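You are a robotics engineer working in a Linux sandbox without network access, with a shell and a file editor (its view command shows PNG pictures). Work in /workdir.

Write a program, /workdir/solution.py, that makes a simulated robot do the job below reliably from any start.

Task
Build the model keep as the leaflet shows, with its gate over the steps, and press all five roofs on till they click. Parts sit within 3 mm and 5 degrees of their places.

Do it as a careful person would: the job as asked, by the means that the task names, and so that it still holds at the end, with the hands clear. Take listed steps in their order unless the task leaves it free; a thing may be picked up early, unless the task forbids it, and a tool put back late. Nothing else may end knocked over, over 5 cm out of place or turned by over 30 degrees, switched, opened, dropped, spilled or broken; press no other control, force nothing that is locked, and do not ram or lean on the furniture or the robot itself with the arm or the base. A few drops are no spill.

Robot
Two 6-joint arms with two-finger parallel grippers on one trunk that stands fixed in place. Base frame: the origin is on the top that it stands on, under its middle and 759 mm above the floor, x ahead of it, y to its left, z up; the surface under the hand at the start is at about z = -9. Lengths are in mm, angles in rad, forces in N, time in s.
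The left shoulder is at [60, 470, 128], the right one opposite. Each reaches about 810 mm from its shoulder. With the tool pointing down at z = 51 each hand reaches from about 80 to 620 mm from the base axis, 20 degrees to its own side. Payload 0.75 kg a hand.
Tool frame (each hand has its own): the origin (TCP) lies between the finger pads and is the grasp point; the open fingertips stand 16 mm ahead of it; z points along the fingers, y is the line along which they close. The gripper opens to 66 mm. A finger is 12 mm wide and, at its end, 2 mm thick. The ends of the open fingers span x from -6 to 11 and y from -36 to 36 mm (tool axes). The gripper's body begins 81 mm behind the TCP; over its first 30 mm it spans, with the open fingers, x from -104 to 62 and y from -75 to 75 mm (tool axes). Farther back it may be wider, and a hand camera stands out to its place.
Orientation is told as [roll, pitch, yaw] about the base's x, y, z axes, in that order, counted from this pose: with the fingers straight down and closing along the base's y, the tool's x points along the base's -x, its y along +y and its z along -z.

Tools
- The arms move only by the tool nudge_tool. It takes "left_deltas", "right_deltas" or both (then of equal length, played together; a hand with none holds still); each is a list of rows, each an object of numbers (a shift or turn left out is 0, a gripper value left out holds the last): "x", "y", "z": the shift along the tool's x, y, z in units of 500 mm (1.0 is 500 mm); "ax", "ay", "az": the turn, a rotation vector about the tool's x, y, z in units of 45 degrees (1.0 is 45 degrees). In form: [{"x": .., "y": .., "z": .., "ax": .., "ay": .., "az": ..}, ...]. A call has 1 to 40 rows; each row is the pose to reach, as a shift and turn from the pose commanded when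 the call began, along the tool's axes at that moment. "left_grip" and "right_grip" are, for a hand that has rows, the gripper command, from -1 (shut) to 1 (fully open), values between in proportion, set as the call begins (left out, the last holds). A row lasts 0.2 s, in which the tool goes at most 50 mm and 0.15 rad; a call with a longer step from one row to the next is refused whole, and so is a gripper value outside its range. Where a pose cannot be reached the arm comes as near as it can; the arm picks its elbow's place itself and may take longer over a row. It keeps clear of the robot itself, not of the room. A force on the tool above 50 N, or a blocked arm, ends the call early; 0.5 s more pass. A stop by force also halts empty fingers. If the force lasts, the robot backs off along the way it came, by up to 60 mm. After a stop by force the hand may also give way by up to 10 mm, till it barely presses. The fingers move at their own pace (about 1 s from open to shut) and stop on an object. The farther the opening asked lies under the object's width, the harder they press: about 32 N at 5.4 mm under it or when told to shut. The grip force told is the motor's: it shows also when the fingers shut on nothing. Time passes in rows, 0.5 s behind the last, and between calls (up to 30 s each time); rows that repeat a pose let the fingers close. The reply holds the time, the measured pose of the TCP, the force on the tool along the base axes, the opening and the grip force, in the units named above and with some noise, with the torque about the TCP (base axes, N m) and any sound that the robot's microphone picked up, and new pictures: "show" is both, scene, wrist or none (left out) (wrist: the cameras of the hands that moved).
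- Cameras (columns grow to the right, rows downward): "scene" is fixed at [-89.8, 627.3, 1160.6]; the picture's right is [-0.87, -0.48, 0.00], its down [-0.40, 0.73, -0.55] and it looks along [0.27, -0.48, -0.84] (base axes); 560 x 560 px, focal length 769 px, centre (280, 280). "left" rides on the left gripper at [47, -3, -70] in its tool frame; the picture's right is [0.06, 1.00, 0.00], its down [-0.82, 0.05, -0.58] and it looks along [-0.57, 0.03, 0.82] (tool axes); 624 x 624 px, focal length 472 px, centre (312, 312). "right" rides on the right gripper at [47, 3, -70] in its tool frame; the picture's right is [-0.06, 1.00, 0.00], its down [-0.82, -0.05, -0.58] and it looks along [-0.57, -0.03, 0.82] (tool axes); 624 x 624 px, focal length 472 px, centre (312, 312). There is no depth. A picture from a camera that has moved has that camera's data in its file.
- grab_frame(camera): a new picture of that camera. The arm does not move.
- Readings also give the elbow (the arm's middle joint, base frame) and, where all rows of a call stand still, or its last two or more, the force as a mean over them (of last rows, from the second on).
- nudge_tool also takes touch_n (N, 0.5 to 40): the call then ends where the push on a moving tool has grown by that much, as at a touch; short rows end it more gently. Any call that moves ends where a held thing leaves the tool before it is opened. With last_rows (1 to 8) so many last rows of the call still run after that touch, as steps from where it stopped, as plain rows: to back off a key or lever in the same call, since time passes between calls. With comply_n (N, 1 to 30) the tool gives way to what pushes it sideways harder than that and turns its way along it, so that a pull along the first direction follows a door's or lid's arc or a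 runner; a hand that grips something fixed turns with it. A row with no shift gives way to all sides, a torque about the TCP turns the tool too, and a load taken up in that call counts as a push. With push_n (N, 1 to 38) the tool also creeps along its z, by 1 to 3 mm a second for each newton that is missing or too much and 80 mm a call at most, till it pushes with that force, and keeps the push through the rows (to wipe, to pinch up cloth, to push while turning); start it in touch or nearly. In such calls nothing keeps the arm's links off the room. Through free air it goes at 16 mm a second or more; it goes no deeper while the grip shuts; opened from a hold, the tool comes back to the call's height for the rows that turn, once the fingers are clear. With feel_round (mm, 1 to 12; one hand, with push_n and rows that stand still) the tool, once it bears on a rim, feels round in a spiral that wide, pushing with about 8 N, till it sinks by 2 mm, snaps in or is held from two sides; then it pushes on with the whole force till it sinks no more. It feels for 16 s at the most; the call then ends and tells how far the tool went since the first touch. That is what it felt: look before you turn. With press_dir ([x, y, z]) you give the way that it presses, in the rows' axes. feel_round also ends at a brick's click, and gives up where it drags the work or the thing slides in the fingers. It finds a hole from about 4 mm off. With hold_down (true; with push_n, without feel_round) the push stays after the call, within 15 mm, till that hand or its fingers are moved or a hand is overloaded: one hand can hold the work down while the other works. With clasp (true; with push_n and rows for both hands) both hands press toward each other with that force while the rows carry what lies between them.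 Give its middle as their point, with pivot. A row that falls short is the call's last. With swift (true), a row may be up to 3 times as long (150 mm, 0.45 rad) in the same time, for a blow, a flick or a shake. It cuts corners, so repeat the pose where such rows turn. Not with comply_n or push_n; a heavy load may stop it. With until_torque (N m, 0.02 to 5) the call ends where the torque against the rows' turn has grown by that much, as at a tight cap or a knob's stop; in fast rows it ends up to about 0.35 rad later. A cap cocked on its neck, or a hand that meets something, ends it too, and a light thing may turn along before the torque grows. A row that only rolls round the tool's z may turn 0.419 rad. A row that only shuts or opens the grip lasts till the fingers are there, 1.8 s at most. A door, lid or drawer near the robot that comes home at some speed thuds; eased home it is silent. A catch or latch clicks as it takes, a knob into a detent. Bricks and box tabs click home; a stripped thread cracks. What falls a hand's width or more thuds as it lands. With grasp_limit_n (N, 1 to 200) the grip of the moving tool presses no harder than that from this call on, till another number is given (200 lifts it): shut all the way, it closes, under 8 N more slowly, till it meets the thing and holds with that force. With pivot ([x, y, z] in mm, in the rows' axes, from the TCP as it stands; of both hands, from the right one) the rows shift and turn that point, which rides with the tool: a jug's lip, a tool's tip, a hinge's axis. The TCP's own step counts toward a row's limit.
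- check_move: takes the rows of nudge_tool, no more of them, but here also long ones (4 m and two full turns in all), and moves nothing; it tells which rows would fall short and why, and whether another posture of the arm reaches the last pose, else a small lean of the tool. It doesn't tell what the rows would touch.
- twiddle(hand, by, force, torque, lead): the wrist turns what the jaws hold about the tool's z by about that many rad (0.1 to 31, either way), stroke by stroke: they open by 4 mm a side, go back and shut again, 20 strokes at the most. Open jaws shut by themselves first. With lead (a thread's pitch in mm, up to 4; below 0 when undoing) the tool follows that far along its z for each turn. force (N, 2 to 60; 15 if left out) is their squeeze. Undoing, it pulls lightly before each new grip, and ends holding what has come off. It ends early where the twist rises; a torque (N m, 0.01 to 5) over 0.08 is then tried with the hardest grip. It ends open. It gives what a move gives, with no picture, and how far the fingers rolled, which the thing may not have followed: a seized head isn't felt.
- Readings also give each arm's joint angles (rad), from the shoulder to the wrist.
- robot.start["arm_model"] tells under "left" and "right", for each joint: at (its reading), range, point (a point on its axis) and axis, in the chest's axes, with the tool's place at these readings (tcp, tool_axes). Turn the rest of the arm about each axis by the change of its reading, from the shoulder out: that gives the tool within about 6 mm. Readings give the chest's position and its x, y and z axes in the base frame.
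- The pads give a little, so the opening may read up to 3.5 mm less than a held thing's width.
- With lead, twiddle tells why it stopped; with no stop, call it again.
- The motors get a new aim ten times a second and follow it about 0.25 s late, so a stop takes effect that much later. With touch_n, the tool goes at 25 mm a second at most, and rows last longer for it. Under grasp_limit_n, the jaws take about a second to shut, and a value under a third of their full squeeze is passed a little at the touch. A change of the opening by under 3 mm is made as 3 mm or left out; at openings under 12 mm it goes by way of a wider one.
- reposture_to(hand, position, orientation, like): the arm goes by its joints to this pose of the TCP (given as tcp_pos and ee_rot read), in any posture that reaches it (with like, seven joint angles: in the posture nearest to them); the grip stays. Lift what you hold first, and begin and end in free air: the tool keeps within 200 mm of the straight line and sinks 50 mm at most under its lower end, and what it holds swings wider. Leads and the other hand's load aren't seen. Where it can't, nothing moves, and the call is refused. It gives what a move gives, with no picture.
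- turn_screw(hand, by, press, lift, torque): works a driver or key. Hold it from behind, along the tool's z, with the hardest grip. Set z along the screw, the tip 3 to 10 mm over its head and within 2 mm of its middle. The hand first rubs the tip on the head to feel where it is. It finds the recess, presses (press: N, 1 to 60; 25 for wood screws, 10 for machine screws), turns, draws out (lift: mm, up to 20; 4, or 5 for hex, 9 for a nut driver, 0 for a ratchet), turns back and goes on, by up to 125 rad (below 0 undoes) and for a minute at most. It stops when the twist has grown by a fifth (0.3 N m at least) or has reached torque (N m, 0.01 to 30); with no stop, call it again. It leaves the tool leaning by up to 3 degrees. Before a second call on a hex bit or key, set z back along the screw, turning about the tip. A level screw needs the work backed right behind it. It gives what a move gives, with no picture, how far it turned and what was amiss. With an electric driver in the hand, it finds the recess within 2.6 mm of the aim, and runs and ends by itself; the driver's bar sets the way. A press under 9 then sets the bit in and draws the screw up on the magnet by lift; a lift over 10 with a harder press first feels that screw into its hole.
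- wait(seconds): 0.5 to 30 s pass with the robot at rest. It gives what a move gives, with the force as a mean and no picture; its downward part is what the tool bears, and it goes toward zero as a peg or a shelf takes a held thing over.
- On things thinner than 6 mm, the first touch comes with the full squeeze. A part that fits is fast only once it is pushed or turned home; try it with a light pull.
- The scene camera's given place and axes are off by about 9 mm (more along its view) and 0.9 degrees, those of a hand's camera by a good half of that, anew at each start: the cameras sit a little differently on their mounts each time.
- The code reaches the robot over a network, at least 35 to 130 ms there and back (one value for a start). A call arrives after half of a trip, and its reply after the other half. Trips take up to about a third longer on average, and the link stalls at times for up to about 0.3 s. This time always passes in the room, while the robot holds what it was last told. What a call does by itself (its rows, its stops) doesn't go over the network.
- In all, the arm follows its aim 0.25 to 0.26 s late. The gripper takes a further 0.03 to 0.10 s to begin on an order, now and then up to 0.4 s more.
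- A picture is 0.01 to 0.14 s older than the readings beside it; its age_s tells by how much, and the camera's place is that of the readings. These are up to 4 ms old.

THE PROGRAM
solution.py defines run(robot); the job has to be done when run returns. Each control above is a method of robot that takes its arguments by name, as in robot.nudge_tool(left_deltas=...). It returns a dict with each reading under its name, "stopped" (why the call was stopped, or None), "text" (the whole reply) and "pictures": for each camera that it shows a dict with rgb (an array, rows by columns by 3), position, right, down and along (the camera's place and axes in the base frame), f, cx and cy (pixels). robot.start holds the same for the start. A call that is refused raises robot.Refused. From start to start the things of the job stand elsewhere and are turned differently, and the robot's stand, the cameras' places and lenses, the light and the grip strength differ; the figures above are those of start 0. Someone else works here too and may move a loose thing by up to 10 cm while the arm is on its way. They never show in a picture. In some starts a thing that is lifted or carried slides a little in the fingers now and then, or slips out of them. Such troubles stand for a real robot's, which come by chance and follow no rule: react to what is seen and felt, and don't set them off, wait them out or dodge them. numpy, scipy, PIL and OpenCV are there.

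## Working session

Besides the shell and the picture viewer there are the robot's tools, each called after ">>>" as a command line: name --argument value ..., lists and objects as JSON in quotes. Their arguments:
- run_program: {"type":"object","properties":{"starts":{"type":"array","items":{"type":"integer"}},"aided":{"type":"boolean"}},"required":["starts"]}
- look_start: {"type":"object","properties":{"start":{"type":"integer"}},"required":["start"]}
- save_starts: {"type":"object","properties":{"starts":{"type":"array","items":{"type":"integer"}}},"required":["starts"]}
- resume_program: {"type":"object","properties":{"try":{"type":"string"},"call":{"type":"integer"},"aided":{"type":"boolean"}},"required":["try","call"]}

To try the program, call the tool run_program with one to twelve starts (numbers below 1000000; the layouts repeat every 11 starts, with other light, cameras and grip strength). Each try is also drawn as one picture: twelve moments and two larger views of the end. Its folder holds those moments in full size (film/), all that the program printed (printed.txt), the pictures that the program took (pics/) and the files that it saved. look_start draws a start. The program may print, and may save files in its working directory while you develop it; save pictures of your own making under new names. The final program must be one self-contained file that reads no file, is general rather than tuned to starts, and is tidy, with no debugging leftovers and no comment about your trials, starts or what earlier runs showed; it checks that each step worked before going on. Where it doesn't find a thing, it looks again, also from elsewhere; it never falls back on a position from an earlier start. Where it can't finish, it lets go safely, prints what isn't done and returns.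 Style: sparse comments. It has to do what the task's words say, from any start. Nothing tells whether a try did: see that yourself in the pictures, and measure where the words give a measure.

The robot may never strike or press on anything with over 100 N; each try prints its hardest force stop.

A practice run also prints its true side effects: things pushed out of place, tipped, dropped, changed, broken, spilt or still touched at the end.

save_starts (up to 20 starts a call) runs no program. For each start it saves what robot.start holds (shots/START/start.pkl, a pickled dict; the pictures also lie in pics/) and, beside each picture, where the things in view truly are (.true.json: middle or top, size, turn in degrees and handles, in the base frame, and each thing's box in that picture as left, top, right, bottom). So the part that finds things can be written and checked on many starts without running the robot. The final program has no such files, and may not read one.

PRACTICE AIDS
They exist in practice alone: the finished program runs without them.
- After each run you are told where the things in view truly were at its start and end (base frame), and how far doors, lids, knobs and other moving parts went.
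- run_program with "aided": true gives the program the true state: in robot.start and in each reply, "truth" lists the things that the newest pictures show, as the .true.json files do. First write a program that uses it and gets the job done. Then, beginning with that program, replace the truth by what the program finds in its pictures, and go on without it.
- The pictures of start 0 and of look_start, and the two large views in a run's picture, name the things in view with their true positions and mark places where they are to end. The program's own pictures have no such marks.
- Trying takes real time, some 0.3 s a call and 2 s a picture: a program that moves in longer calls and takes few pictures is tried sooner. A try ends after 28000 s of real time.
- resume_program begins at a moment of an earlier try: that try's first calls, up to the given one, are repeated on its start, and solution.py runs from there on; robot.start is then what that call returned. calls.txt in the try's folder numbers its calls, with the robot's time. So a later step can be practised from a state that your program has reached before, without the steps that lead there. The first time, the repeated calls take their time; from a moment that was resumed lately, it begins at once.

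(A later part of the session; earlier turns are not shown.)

View /workdir/pics/a.png

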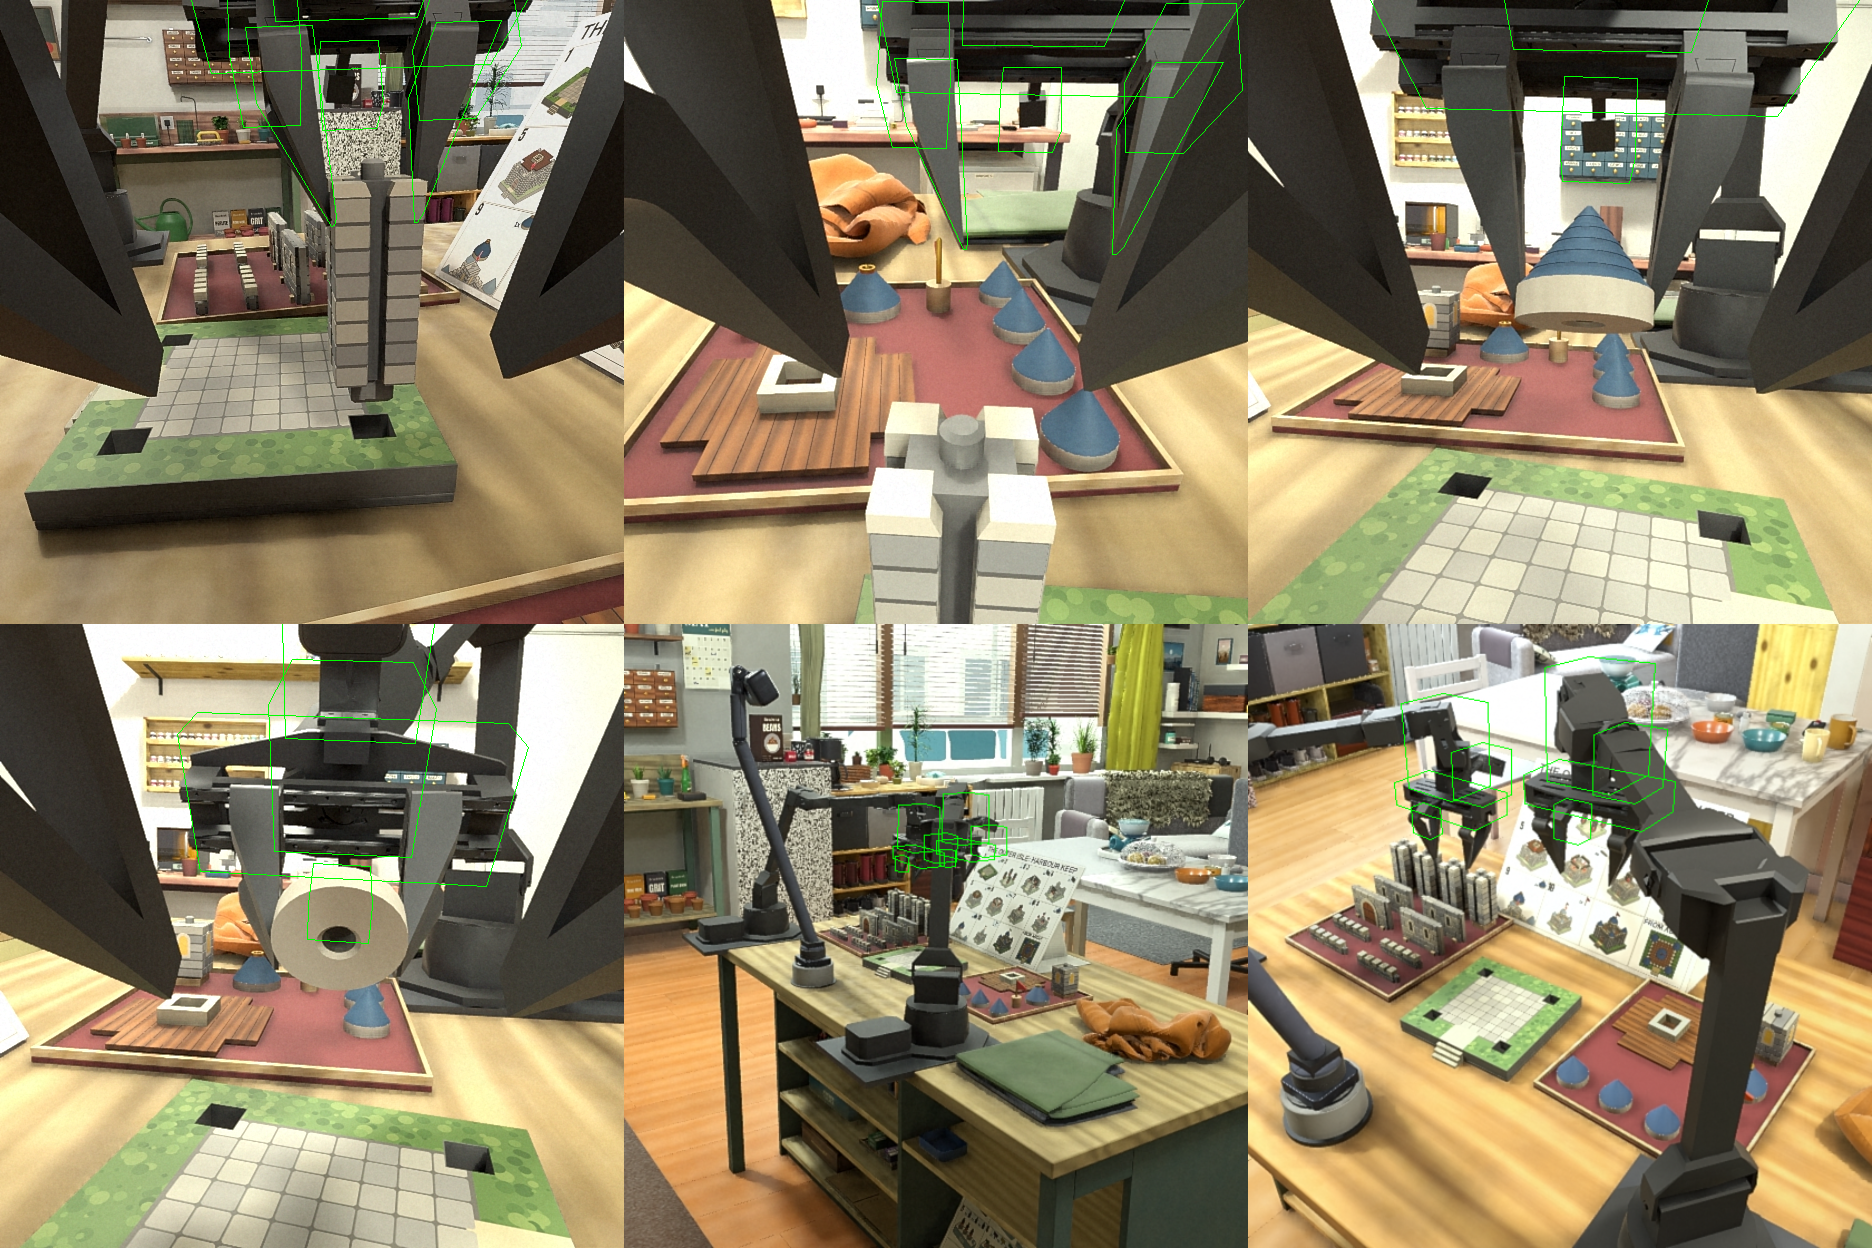

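```bash
cd /workdir && ls && wc -l src/*.py dev/*.py && cat mk.sh && cat src/a_head.py src/b_shape.py src/c_kit.py
```

```text
__pycache__
dev
mk.sh
pics
runs
shots
solution.py
src
start0
    93 src/a_head.py
   175 src/b_shape.py
   263 src/c_kit.py
   265 src/d_vision.py
   174 src/e_arm.py
   117 src/f_cal.py
   410 src/g_job.py
    52 dev/base0.py
    80 dev/cal.py
   143 dev/fit1.py
    79 dev/hook.py
    20 dev/kin0.py
    37 dev/lib0.py
    51 dev/load.py
    13 dev/mont.py
    55 dev/tools.py
     7 dev/unp.py
    55 dev/x1.py
  2089 total
cd /workdir; cat src/*.py dev/hook.py $@ > solution.py; python3 -m py_compile solution.py
"""Builds the model keep with two arms.

The arms calibrate themselves on the keep's base. Every part is found, and measured in the
hand, by fitting the edges of its solid model to the hand cameras' pictures. Model sizes are
in kit units (a base 180 wide); the kit's scale is measured at each start.
"""
import itertools
from dataclasses import dataclass
from functools import cached_property

import cv2
import numpy as np
from scipy.optimize import least_squares
from scipy.spatial import ConvexHull
from scipy.spatial.transform import Rotation

DEG = np.pi / 180
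QUARTER = np.pi / 2
UP = np.array([0.0, 0.0, 1.0])


class Trouble(Exception):
    """A step did not work out."""


# ---------------------------------------------------------------- poses

def shift(x=0.0, y=0.0, z=0.0):
    T = np.eye(4)
    T[:3, 3] = x, y, z
    return T


def turn(axis, angle):
    T = np.eye(4)
    i, j = (axis + 1) % 3, (axis + 2) % 3
    T[i, i] = T[j, j] = np.cos(angle)
    T[j, i] = np.sin(angle)
    T[i, j] = -T[j, i]
    return T


def turn_x(angle):
    return turn(0, angle)


def turn_y(angle):
    return turn(1, angle)


def turn_z(angle):
    return turn(2, angle)


def twist(v):
    """The pose given by a rotation vector and a shift."""
    T = shift(*v[3:])
    T[:3, :3] = cv2.Rodrigues(np.array(v[:3], float))[0]
    return T


def untwist(T):
    return np.r_[Rotation.from_matrix(T[:3, :3]).as_rotvec(), T[:3, 3]]


def inv(T):
    U = np.eye(4)
    U[:3, :3] = T[:3, :3].T
    U[:3, 3] = -T[:3, 3] @ T[:3, :3]
    return U


def carry(T, points):
    return np.asarray(points, float) @ T[:3, :3].T + T[:3, 3]


def unit(v):
    return v / (np.linalg.norm(v, axis=-1, keepdims=True) + 1e-12)


def yaw_of(T):
    return np.arctan2(T[1, 0] - T[0, 1], T[0, 0] + T[1, 1])


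def wrap(angle, period=2 * np.pi):
    return (angle + period / 2) % period - period / 2


def spread(tilt=0.0, yaw=0.0, side=0.0, height=0.0):
    """How unsure a pose is, from degrees and millimetres along its own axes."""
    return np.r_[np.broadcast_to(tilt, 2) * DEG, yaw * DEG, np.broadcast_to(side, 2), height]


# ---------------------------------------------------------------- solid models

STEP, GROOVE = 0, 1
BLUE, STONE, RUDDY = (-2.0, -0.1), (-0.17, 0.22), (0.22, 3.0)  # ranges of log(red / green)


class Shape:
    """Convex solids, and the edges by which a camera recognises them."""

    def __init__(self, pitch=2.5):
        self.pitch = pitch
        self.frame = np.eye(4)
        self.marks = np.zeros((0, 10))  # point, tangent, brighter side (or zeros), kind
        self.spots = np.zeros((0, 5))  # point, range of tint
        self.hulls, self.planes, self.rounds = [], [], []

    def sides(self, count=4):
        """Repeats what is added in the loop round the upright axis."""
        outer = self.frame
        for k in range(count):
            self.frame = outer @ turn_z(2 * np.pi * k / count)
            yield k
        self.frame = outer

    def mirrored(self, *axes):
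        outer = self.frame
        for signs in itertools.product((1, -1), repeat=len(axes)):
            flip = np.ones(4)
            flip[list(axes)] = signs
            self.frame = outer @ np.diag(flip)
            yield signs
        self.frame = outer

    def mark(self, points, tangents, bright, kind):
        R = self.frame[:3, :3]
        rows = np.zeros((len(points), 10))
        rows[:, :3] = carry(self.frame, points)
        rows[:, 3:6] = unit(tangents) @ R.T
        rows[:, 6:9] = np.asarray(bright, float) @ R.T
        rows[:, 9] = kind
        self.marks = np.vstack([self.marks, rows])

    def edge(self, a, b, bright=(0, 0, 0), kind=STEP, pitch=None):
        a, b = np.array(a, float), np.array(b, float)
        count = max(1, round(np.linalg.norm(b - a) / (pitch or self.pitch)))
        at = (np.arange(count) + 0.6) / (count + 0.2)
        self.mark(a + at[:, None] * (b - a), b - a, bright, kind)

    def ring(self, radius, z, bright=0):
        count = max(12, round(2 * np.pi * radius / self.pitch))
        a = np.arange(count) * 2 * np.pi / count
        out = np.c_[np.cos(a), np.sin(a), 0 * a]
        self.mark(out * radius + UP * z, np.cross(UP, out), out * bright, STEP)

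    def arch(self, x, y, radius, sill, spring, bright=0):
        for sign in (1, -1):
            self.edge((x, y + sign * radius, sill), (x, y + sign * radius, spring), (0, sign * bright, 0), pitch=2)
        a = np.linspace(0.15, np.pi - 0.15, int(3 + 1.2 * radius))
        out = np.c_[0 * a, np.cos(a), np.sin(a)]
        self.mark([x, y, spring] + radius * out, np.cross([1, 0, 0], out), out * bright, STEP)

    def paint(self, tint, xs, ys, zs):
        points = carry(self.frame, list(itertools.product(xs, ys, zs)))
        self.spots = np.vstack([self.spots, np.c_[points, np.tile(tint, (len(points), 1))]])

    def solid(self, points):
        points = carry(self.frame, points)
        self.hulls.append(points)
        self.planes.append(np.unique(ConvexHull(points).equations.round(5), axis=0))

    def box(self, xs, ys, zs):
        self.solid(list(itertools.product(xs, ys, zs)))

    def taper(self, *levels):
        """A solid through rectangles, each given by its half sizes and its height."""
        self.solid([(i * x, j * y, z) for x, y, z in levels for i in (1, -1) for j in (1, -1)])

    def round(self, r0, z0, r1, z1):
        a = np.arange(16) * np.pi / 8
        self.solid([(r * np.cos(t), r * np.sin(t), z) for r, z in ((r0, z0), (r1, z1)) for t in a])
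        self.rounds.append((r0, z0, r1, z1))

    def marks_from(self, eye):
        """The fixed edges, with the outlines of the round pieces as seen from the eye."""
        outline = Shape(self.pitch)
        for r0, z0, r1, z1 in self.rounds:
            cosine = (r0 + (r1 - r0) * (eye[2] - z0) / (z1 - z0)) / (np.hypot(*eye[:2]) + 1e-9)
            if abs(cosine) < 0.9:
                for sign in (1, -1):
                    t = np.arctan2(eye[1], eye[0]) + sign * np.arccos(cosine)
                    out = np.array([np.cos(t), np.sin(t), 0])
                    outline.edge(out * r0 + UP * z0, out * r1 + UP * z1)
        return np.vstack([self.marks, outline.marks])

    def blocks(self, eye, points, margin):
        """Which lines of sight from the eye to the points pass through a solid."""
        hidden = np.zeros(len(points), bool)
        near = np.flatnonzero(pierces(self.bounds, eye, points, margin))
        if len(near):
            for planes in self.planes:
                hidden[near] |= pierces(planes, eye, points[near], margin)
        return hidden

    def distance(self, points, limit):
        """How near the points come to the solids, up to the limit; below 0 one is inside."""
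        points = points[(points @ self.bounds[:, :3].T + self.bounds[:, 3]).max(1) < limit]
        if not len(points):
            return limit
        return min([limit] + [(points @ p[:, :3].T + p[:, 3]).max(1).min() for p in self.planes])

    @cached_property
    def corners(self):
        return np.vstack(self.hulls)

    @cached_property
    def bounds(self):
        return np.c_[np.vstack([np.eye(3), -np.eye(3)]), np.r_[-self.corners.max(0), self.corners.min(0)]]

    @cached_property
    def cloud(self):
        """Points spread over the solids' faces."""
        points = []
        for hull in self.hulls:
            for triangle in hull[ConvexHull(hull).simplices]:
                n = int(np.ptp(triangle, axis=0).max() / (2 * self.pitch)) + 1
                points.append(np.array([(i, j, n - i - j) for i in range(n + 1) for j in range(n + 1 - i)]) @ triangle / n)
        points = np.vstack(points)
        return np.vstack([self.corners, points[np.unique(points // (4 * self.pitch), axis=0, return_index=True)[1]]])


def pierces(planes, eye, points, margin):
    start = planes[:, :3] @ eye + planes[:, 3] - margin
    slope = (points - eye) @ planes[:, :3].T + 1e-12
    at = -start / slope
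    enter = np.where(slope < 0, at, 0).max(1)
    leave = np.where(slope > 0, at, 1).min(1)
    return enter < leave


class Body:
    """A frame that rides on a parent frame, with or without a shape."""

    def __init__(self, name, shape=None, local=None, parent=None, scale=1.0):
        self.name, self.shape, self.parent, self.scale = name, shape, parent, scale
        self.local = np.eye(4) if local is None else local

    @property
    def pose(self):
        return self.local if self.parent is None else self.parent.pose @ self.local

    @property
    def at(self):
        return self.pose[:3, 3]

    def chain(self):
        return [self] + (self.parent.chain() if self.parent else [])

    def put(self, pose, parent=None):
        self.parent = parent
        self.local = pose if parent is None else inv(parent.pose) @ pose

    @property
    def corners(self):
        return self.outside(self.shape.corners)

    def distance(self, points, limit):
        return self.shape.distance(self.inside(points), limit / self.scale) * self.scale

    def inside(self, points):
        return carry(inv(self.pose), points) / self.scale

    def outside(self, points):
        return carry(self.pose, np.asarray(points, float) * self.scale)


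# ---------------------------------------------------------------- the kit

SOCKET_AT = 58.75
BASE_HEIGHT, TRAY_DEPTH = 20.7, 16.7  # the table and the trays' floors, below the base's top
TOWER_HEIGHT, TOWER_PEG = 83.7, 14.0
WALL_HEIGHT, DECK_HEIGHT, COLLAR_HEIGHT = 55.0, 5.2, 18.4
BEACON_HEIGHT, BEACON_PEG = 55.2, 11.3
STUD_HEIGHT, FERRULE_HEIGHT, FLAG_DEPTH = 7.6, 38.1, 19.0


def finger_shape(side):
    s = Shape(1.5)
    s.frame = np.diag([1.0, side, 1, 1])
    far, near, outer = (-1.6, -0.1, 15.9), (8.2, 0, 16.1), (8.2, 1.65, 16.1)
    s.edge(far, near, (0, -1, 0), pitch=0.8)
    s.edge(far, (-19.8, 5.0, -34.1), (0, -1, 0))
    s.edge(outer, (16.1, 19.7, -23.9), (1, 0, 0))
    s.solid([far, near, outer, (-1.6, 1.65, 15.9)] + list(itertools.product((-27.0, 22.1), (7.1, 33.3), [-54])))
    s.box((-27, 23), (12, 40), (-81, -42))
    return s


def palm_shape():
    s = Shape(4.0)
    s.box((-35, 35), (-75, 75), (-115, -81))
    s.box((-104, -35), (-28, 28), (-150, -81))
    s.box((38, 62), (-16, 16), (-100, -62))
    s.box((-40, 40), (-40, 40), (-230, -115))
    return s


def base_shape():
    s = Shape(3.5)
    s.taper((90, 90, -BASE_HEIGHT), (90, 90, 0))
    for k in s.sides():
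        for _ in s.mirrored(1):
            s.edge((90, 22 if k == 2 else 0, 0), (90, 90, 0))
            for sign in (1, -1):
                x = SOCKET_AT + sign * 9.85
                s.edge((x, SOCKET_AT - 9, 0), (x, SOCKET_AT + 9, 0), (sign, 0, 0), pitch=2)
        for i, j in itertools.product(range(-3, 4), range(4)):
            s.edge((14.38 * i, 14.38 * j + 3, 0), (14.38 * i, 14.38 * j + 11, 0), kind=GROOVE)
    for _ in s.mirrored(1):
        s.edge((-89, 20.4, 0), (-61, 20.4, 0), (0, -1, 0))
    s.box((-107, -90), (-19, 19), (-BASE_HEIGHT, -15))
    return s


def add_stud(s, z):
    top, shoulder = z + STUD_HEIGHT, z + STUD_HEIGHT - 1.45
    s.round(4.69, z, 4.69, shoulder)
    s.ring(4.69, shoulder)
    s.ring(3.26, top)


def add_peg(s, half, length):
    end, shoulder = half - 1.9, 2.7 - length
    s.taper((half, half, 0), (half, half, shoulder), (end, end, -length))
    for _ in s.sides():
        s.edge((half, half, -1), (half, half, shoulder))
        s.edge((half, -half, shoulder), (half, half, shoulder))


def tower_shape():
    s = Shape(2.0)
    top, cap = TOWER_HEIGHT, TOWER_HEIGHT - 5
    s.taper((11.38, 11.38, 0), (11.38, 11.38, top))
    for _ in s.mirrored(0, 1):
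        s.solid([(x, y, z) for gap, z in ((3.6, 0), (3.6, cap), (5.4, top)) for x in (gap, 17.05) for y in (gap, 16.5)])
        s.edge((17.05, 16.5, 1), (17.05, 16.5, cap - 1), pitch=3)
        s.paint(STONE, [11], [11], [top])
    for k in s.sides():
        face, corner = (16.5, 17.05) if k % 2 else (17.05, 16.5)
        s.edge((11.38, -4, top), (11.38, 4, top))
        s.paint(STONE, [face], (-10, 10), (15, 45, 65))
        for _ in s.mirrored(1):
            s.edge((17.06, 5.4, top), (17.06, 17.06, top))
            s.edge((5.4, 5.4, top), (5.4, 17.06, top))
            s.edge((17.06, 3.2, cap), (17.06, 17.06, cap), (0, 0, 1), pitch=3)
            s.edge((face, 3.65, 1), (face, 3.65, cap), (0, 1, 0), pitch=5)
            s.edge((face, 3.65, 0.4), (face, corner, 0.4))
            for course in range(1, 8):
                s.edge((face, 5, 9.83 * course), (face, 15, 9.83 * course), kind=GROOVE, pitch=10)
    add_peg(s, 9.55, TOWER_PEG)
    add_stud(s, top)
    return s


def panel_shape(half, height):
    """Masonry with a tongue at each end."""
    s = Shape(2.5)
    top = height - 0.55
    s.taper((half, 40.55, 0.5), (half, 40.55, top))
    s.taper((2.1, 45.2, 0), (2.91, 46.54, 3.3), (2.91, 46.54, height))
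    for _ in s.mirrored(0, 1):
        s.edge((half, 0, top), (half, 40.55, top))
        s.edge((half, 0, 0.5), (half, 40.55, 0.5))
        s.edge((half, 40.55, 1), (half, 40.55, top), pitch=3.5)
        s.edge((2.91, 40.55, top), (half, 40.55, top), pitch=1.4)
        s.edge((2.91, 41, height), (2.91, 46.54, height), pitch=1.8)
        s.edge((0, 46.54, height), (2.91, 46.54, height), pitch=0.9)
        s.edge((2.91, 46.54, 3.3), (2.91, 46.54, height))
    return s


def wall_shape():
    s = panel_shape(6.43, WALL_HEIGHT)
    s.paint(STONE, [0], (-30, -10, 10, 30), [WALL_HEIGHT])
    for _ in s.mirrored(0, 1):
        s.arch(6.97, 18, 3.72, 25.5, 38.5, 1)
        s.edge((6.97, 14.3, 25.5), (6.97, 21.7, 25.5), (0, 0, -1), pitch=1.5)
        s.paint(STONE, [6.43], [6], (12, 20, 28))
    return s


def gate_shape():
    s = panel_shape(6.43, WALL_HEIGHT)
    s.paint(STONE, [0], (-30, -10, 10, 30), [WALL_HEIGHT])
    s.taper((7.4, 19, 0.5), (7.4, 19, 22))
    for _ in s.mirrored(0):
        s.arch(7.6, 0, 15.2, 1, 23, 1)
        s.paint(RUDDY, [7.6], (-6, 6), (12, 20, 28))
    return s


def battlement_shape():
    s = panel_shape(5.5, 12.3)
    for k in range(-2, 3):
        s.frame = shift(y=17.08 * k)
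        s.taper((5.64, 5.17, 11.7), (5.64, 5.17, 20.7))
        s.paint(STONE, [0], [0], [20.7])
        for _ in s.mirrored(0):
            s.edge((5.64, -4.7, 20.7), (5.64, 4.7, 20.7), (-1, 0, 0))
            s.paint(STONE, [5.64], [0], (6, 16))
        for _ in s.mirrored(1):
            s.edge((-5.1, 5.17, 20.7), (5.1, 5.17, 20.7), (0, -1, 0))
        for _ in s.mirrored(0, 1):
            s.edge((5.64, 5.17, 12.8), (5.64, 5.17, 20.2))
    return s


def deck_shape():
    s = Shape(3.0)
    floor, top = DECK_HEIGHT, COLLAR_HEIGHT
    for x, y in ((65.84, 41.05), (41.05, 65.84)):
        s.taper((x - 1.7, y - 1.7, 0), (x, y, 1.7), (x, y, floor))
    for _ in s.sides():
        s.box((12.8, 20.95), (-20.95, 20.95), (floor, top))
        s.edge((20.95, -20.95, top), (20.95, 20.95, top), (-1, 0, 0), pitch=2)
        s.edge((12.8, -12.8, top), (12.8, 12.8, top), (1, 0, 0), pitch=1.5)
        s.edge((20.95, -20.95, floor), (20.95, 20.95, floor))
        s.edge((20.95, 20.95, floor), (20.95, 20.95, top))
        s.paint(STONE, [17], (-8, 8), [top])
        s.paint(RUDDY, [48], (-20, 20), [floor])
        for z in (1.7, floor):
            s.edge((65.84, -41.05, z), (65.84, 41.05, z))
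            for _ in s.mirrored(1):
                s.edge((41.05, 41.05, z), (65.84, 41.05, z))
    return s


def beacon_shape():
    s = Shape(2.0)
    top = BEACON_HEIGHT - 0.6
    s.taper((20.73, 20.56, 0.5), (20.73, 20.56, top))
    for k in s.sides():
        face, corner = (20.56, 20.73) if k % 2 else (20.73, 20.56)
        s.edge((face, -corner, top), (face, corner, top))
        s.edge((face, -corner, 0.5), (face, corner, 0.5))
        s.edge((face, corner, 0.5), (face, corner, top), pitch=3)
        s.arch(21.3, 0, 4.79, 23.7, 39.7)
        s.edge((21.3, -4.79, 23.7), (21.3, 4.79, 23.7))
        s.paint(STONE, [face], (-13, 13), (12, 40))
        s.paint(STONE, [12], [12], [top])
    add_peg(s, 12.5, BEACON_PEG)
    add_stud(s, BEACON_HEIGHT)
    return s


def roof_shape(radius=19.9, tip=0.75, height=36.2):
    s = Shape(2.0)
    s.round(radius, 0, radius, 9.55)
    s.round(radius, 9.55, tip, height)
    s.ring(radius, 0)
    s.ring(radius, 9.55)
    for _ in s.sides(8):
        s.paint(BLUE, [0.7 * radius + 0.3 * tip], [0], [0.7 * 9.55 + 0.3 * height])
    return s


def small_roof_shape():
    s = roof_shape()
    s.ring(0.75, 36.2)
    return s


def big_roof_shape():
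    s = roof_shape(26.6, 6.95, 34.4)
    s.round(6.45, 34.4, 6.45, FERRULE_HEIGHT)
    s.ring(6.45, FERRULE_HEIGHT)
    s.ring(6.45, 34.4)
    s.ring(4.39, FERRULE_HEIGHT, 1)
    return s


def flag_shape():
    s = Shape(1.5)
    s.round(2.33, 2, 2.33, 58.5)
    s.taper((1, 1, 0), (1, 1, 60))
    pennant = [(-2.5, 57.7), (-28.6, 50.2), (-28.6, 45.5), (-2.5, 38.1)]
    s.solid([(x, y, z) for x in (-1.48, 1.48) for y, z in pennant])
    s.paint(RUDDY, [0], [-15.5], [54.1])
    for _ in s.mirrored(0):
        s.paint(RUDDY, [1.48], (-8, -14, -20), [48])
        for a, b in zip(pennant, pennant[1:]):
            s.edge((1.48, *a), (1.48, *b))
    return s


@dataclass(eq=False)
class Kind:
    """A sort of part.

    turns: in how many yaws it is the same (0 if round). foot: how far it reaches below its origin.
    pinches: (point, the hand's heading, width) at which it can be held. falls: ways to lie when not upright.
    """
    name: str
    count: int
    shape: Shape
    turns: int
    foot: float
    pinches: list
    falls: tuple = ()


def all_round(height, width, count):
    return [((0, 0, height), 2 * np.pi * k / count, width) for k in range(count)]


def edgewise(spots, width):
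    return [((0, y, z), yaw, width) for y, z in spots for yaw in (QUARTER, -QUARTER)]


ON_SIDE = (turn_y(QUARTER),)
WALL_PINCHES = edgewise([(0, 41), (17, 41), (-17, 41)], 13.3)
TOWER = Kind('corner tower', 4, tower_shape(), 4, TOWER_PEG, all_round(68, 34.1, 4), ON_SIDE)
WALL = Kind('window wall', 3, wall_shape(), 2, 0, WALL_PINCHES, ON_SIDE)
GATE = Kind('gate wall', 1, gate_shape(), 2, 0, WALL_PINCHES, ON_SIDE)
BATTLEMENT = Kind('battlement', 4, battlement_shape(), 2, 0, edgewise([(0, 8.5), (17, 8.5), (-17, 8.5)], 11.3), ON_SIDE)
DECK = Kind('plank deck', 1, deck_shape(), 2, 0, all_round(11.5, 41.9, 4))
BEACON = Kind('beacon tower', 1, beacon_shape(), 4, BEACON_PEG, all_round(40, 41.7, 4), ON_SIDE)
ROOF = Kind('small roof', 4, small_roof_shape(), 0, 0, all_round(5.5, 39.8, 24))
BIG_ROOF = Kind('big roof', 1, big_roof_shape(), 0, 0, all_round(5.5, 53.2, 24))
FLAG = Kind('flag', 1, flag_shape(), 1, 1.3, edgewise([(0, 48)], 4.7))
KINDS = TOWER, WALL, GATE, BATTLEMENT, DECK, BEACON, BIG_ROOF, ROOF, FLAG


class Part(Body):
    def __init__(self, kind, pose, scale):
        super().__init__(kind.name, kind.shape, pose, None, scale)
        self.kind = kind
```

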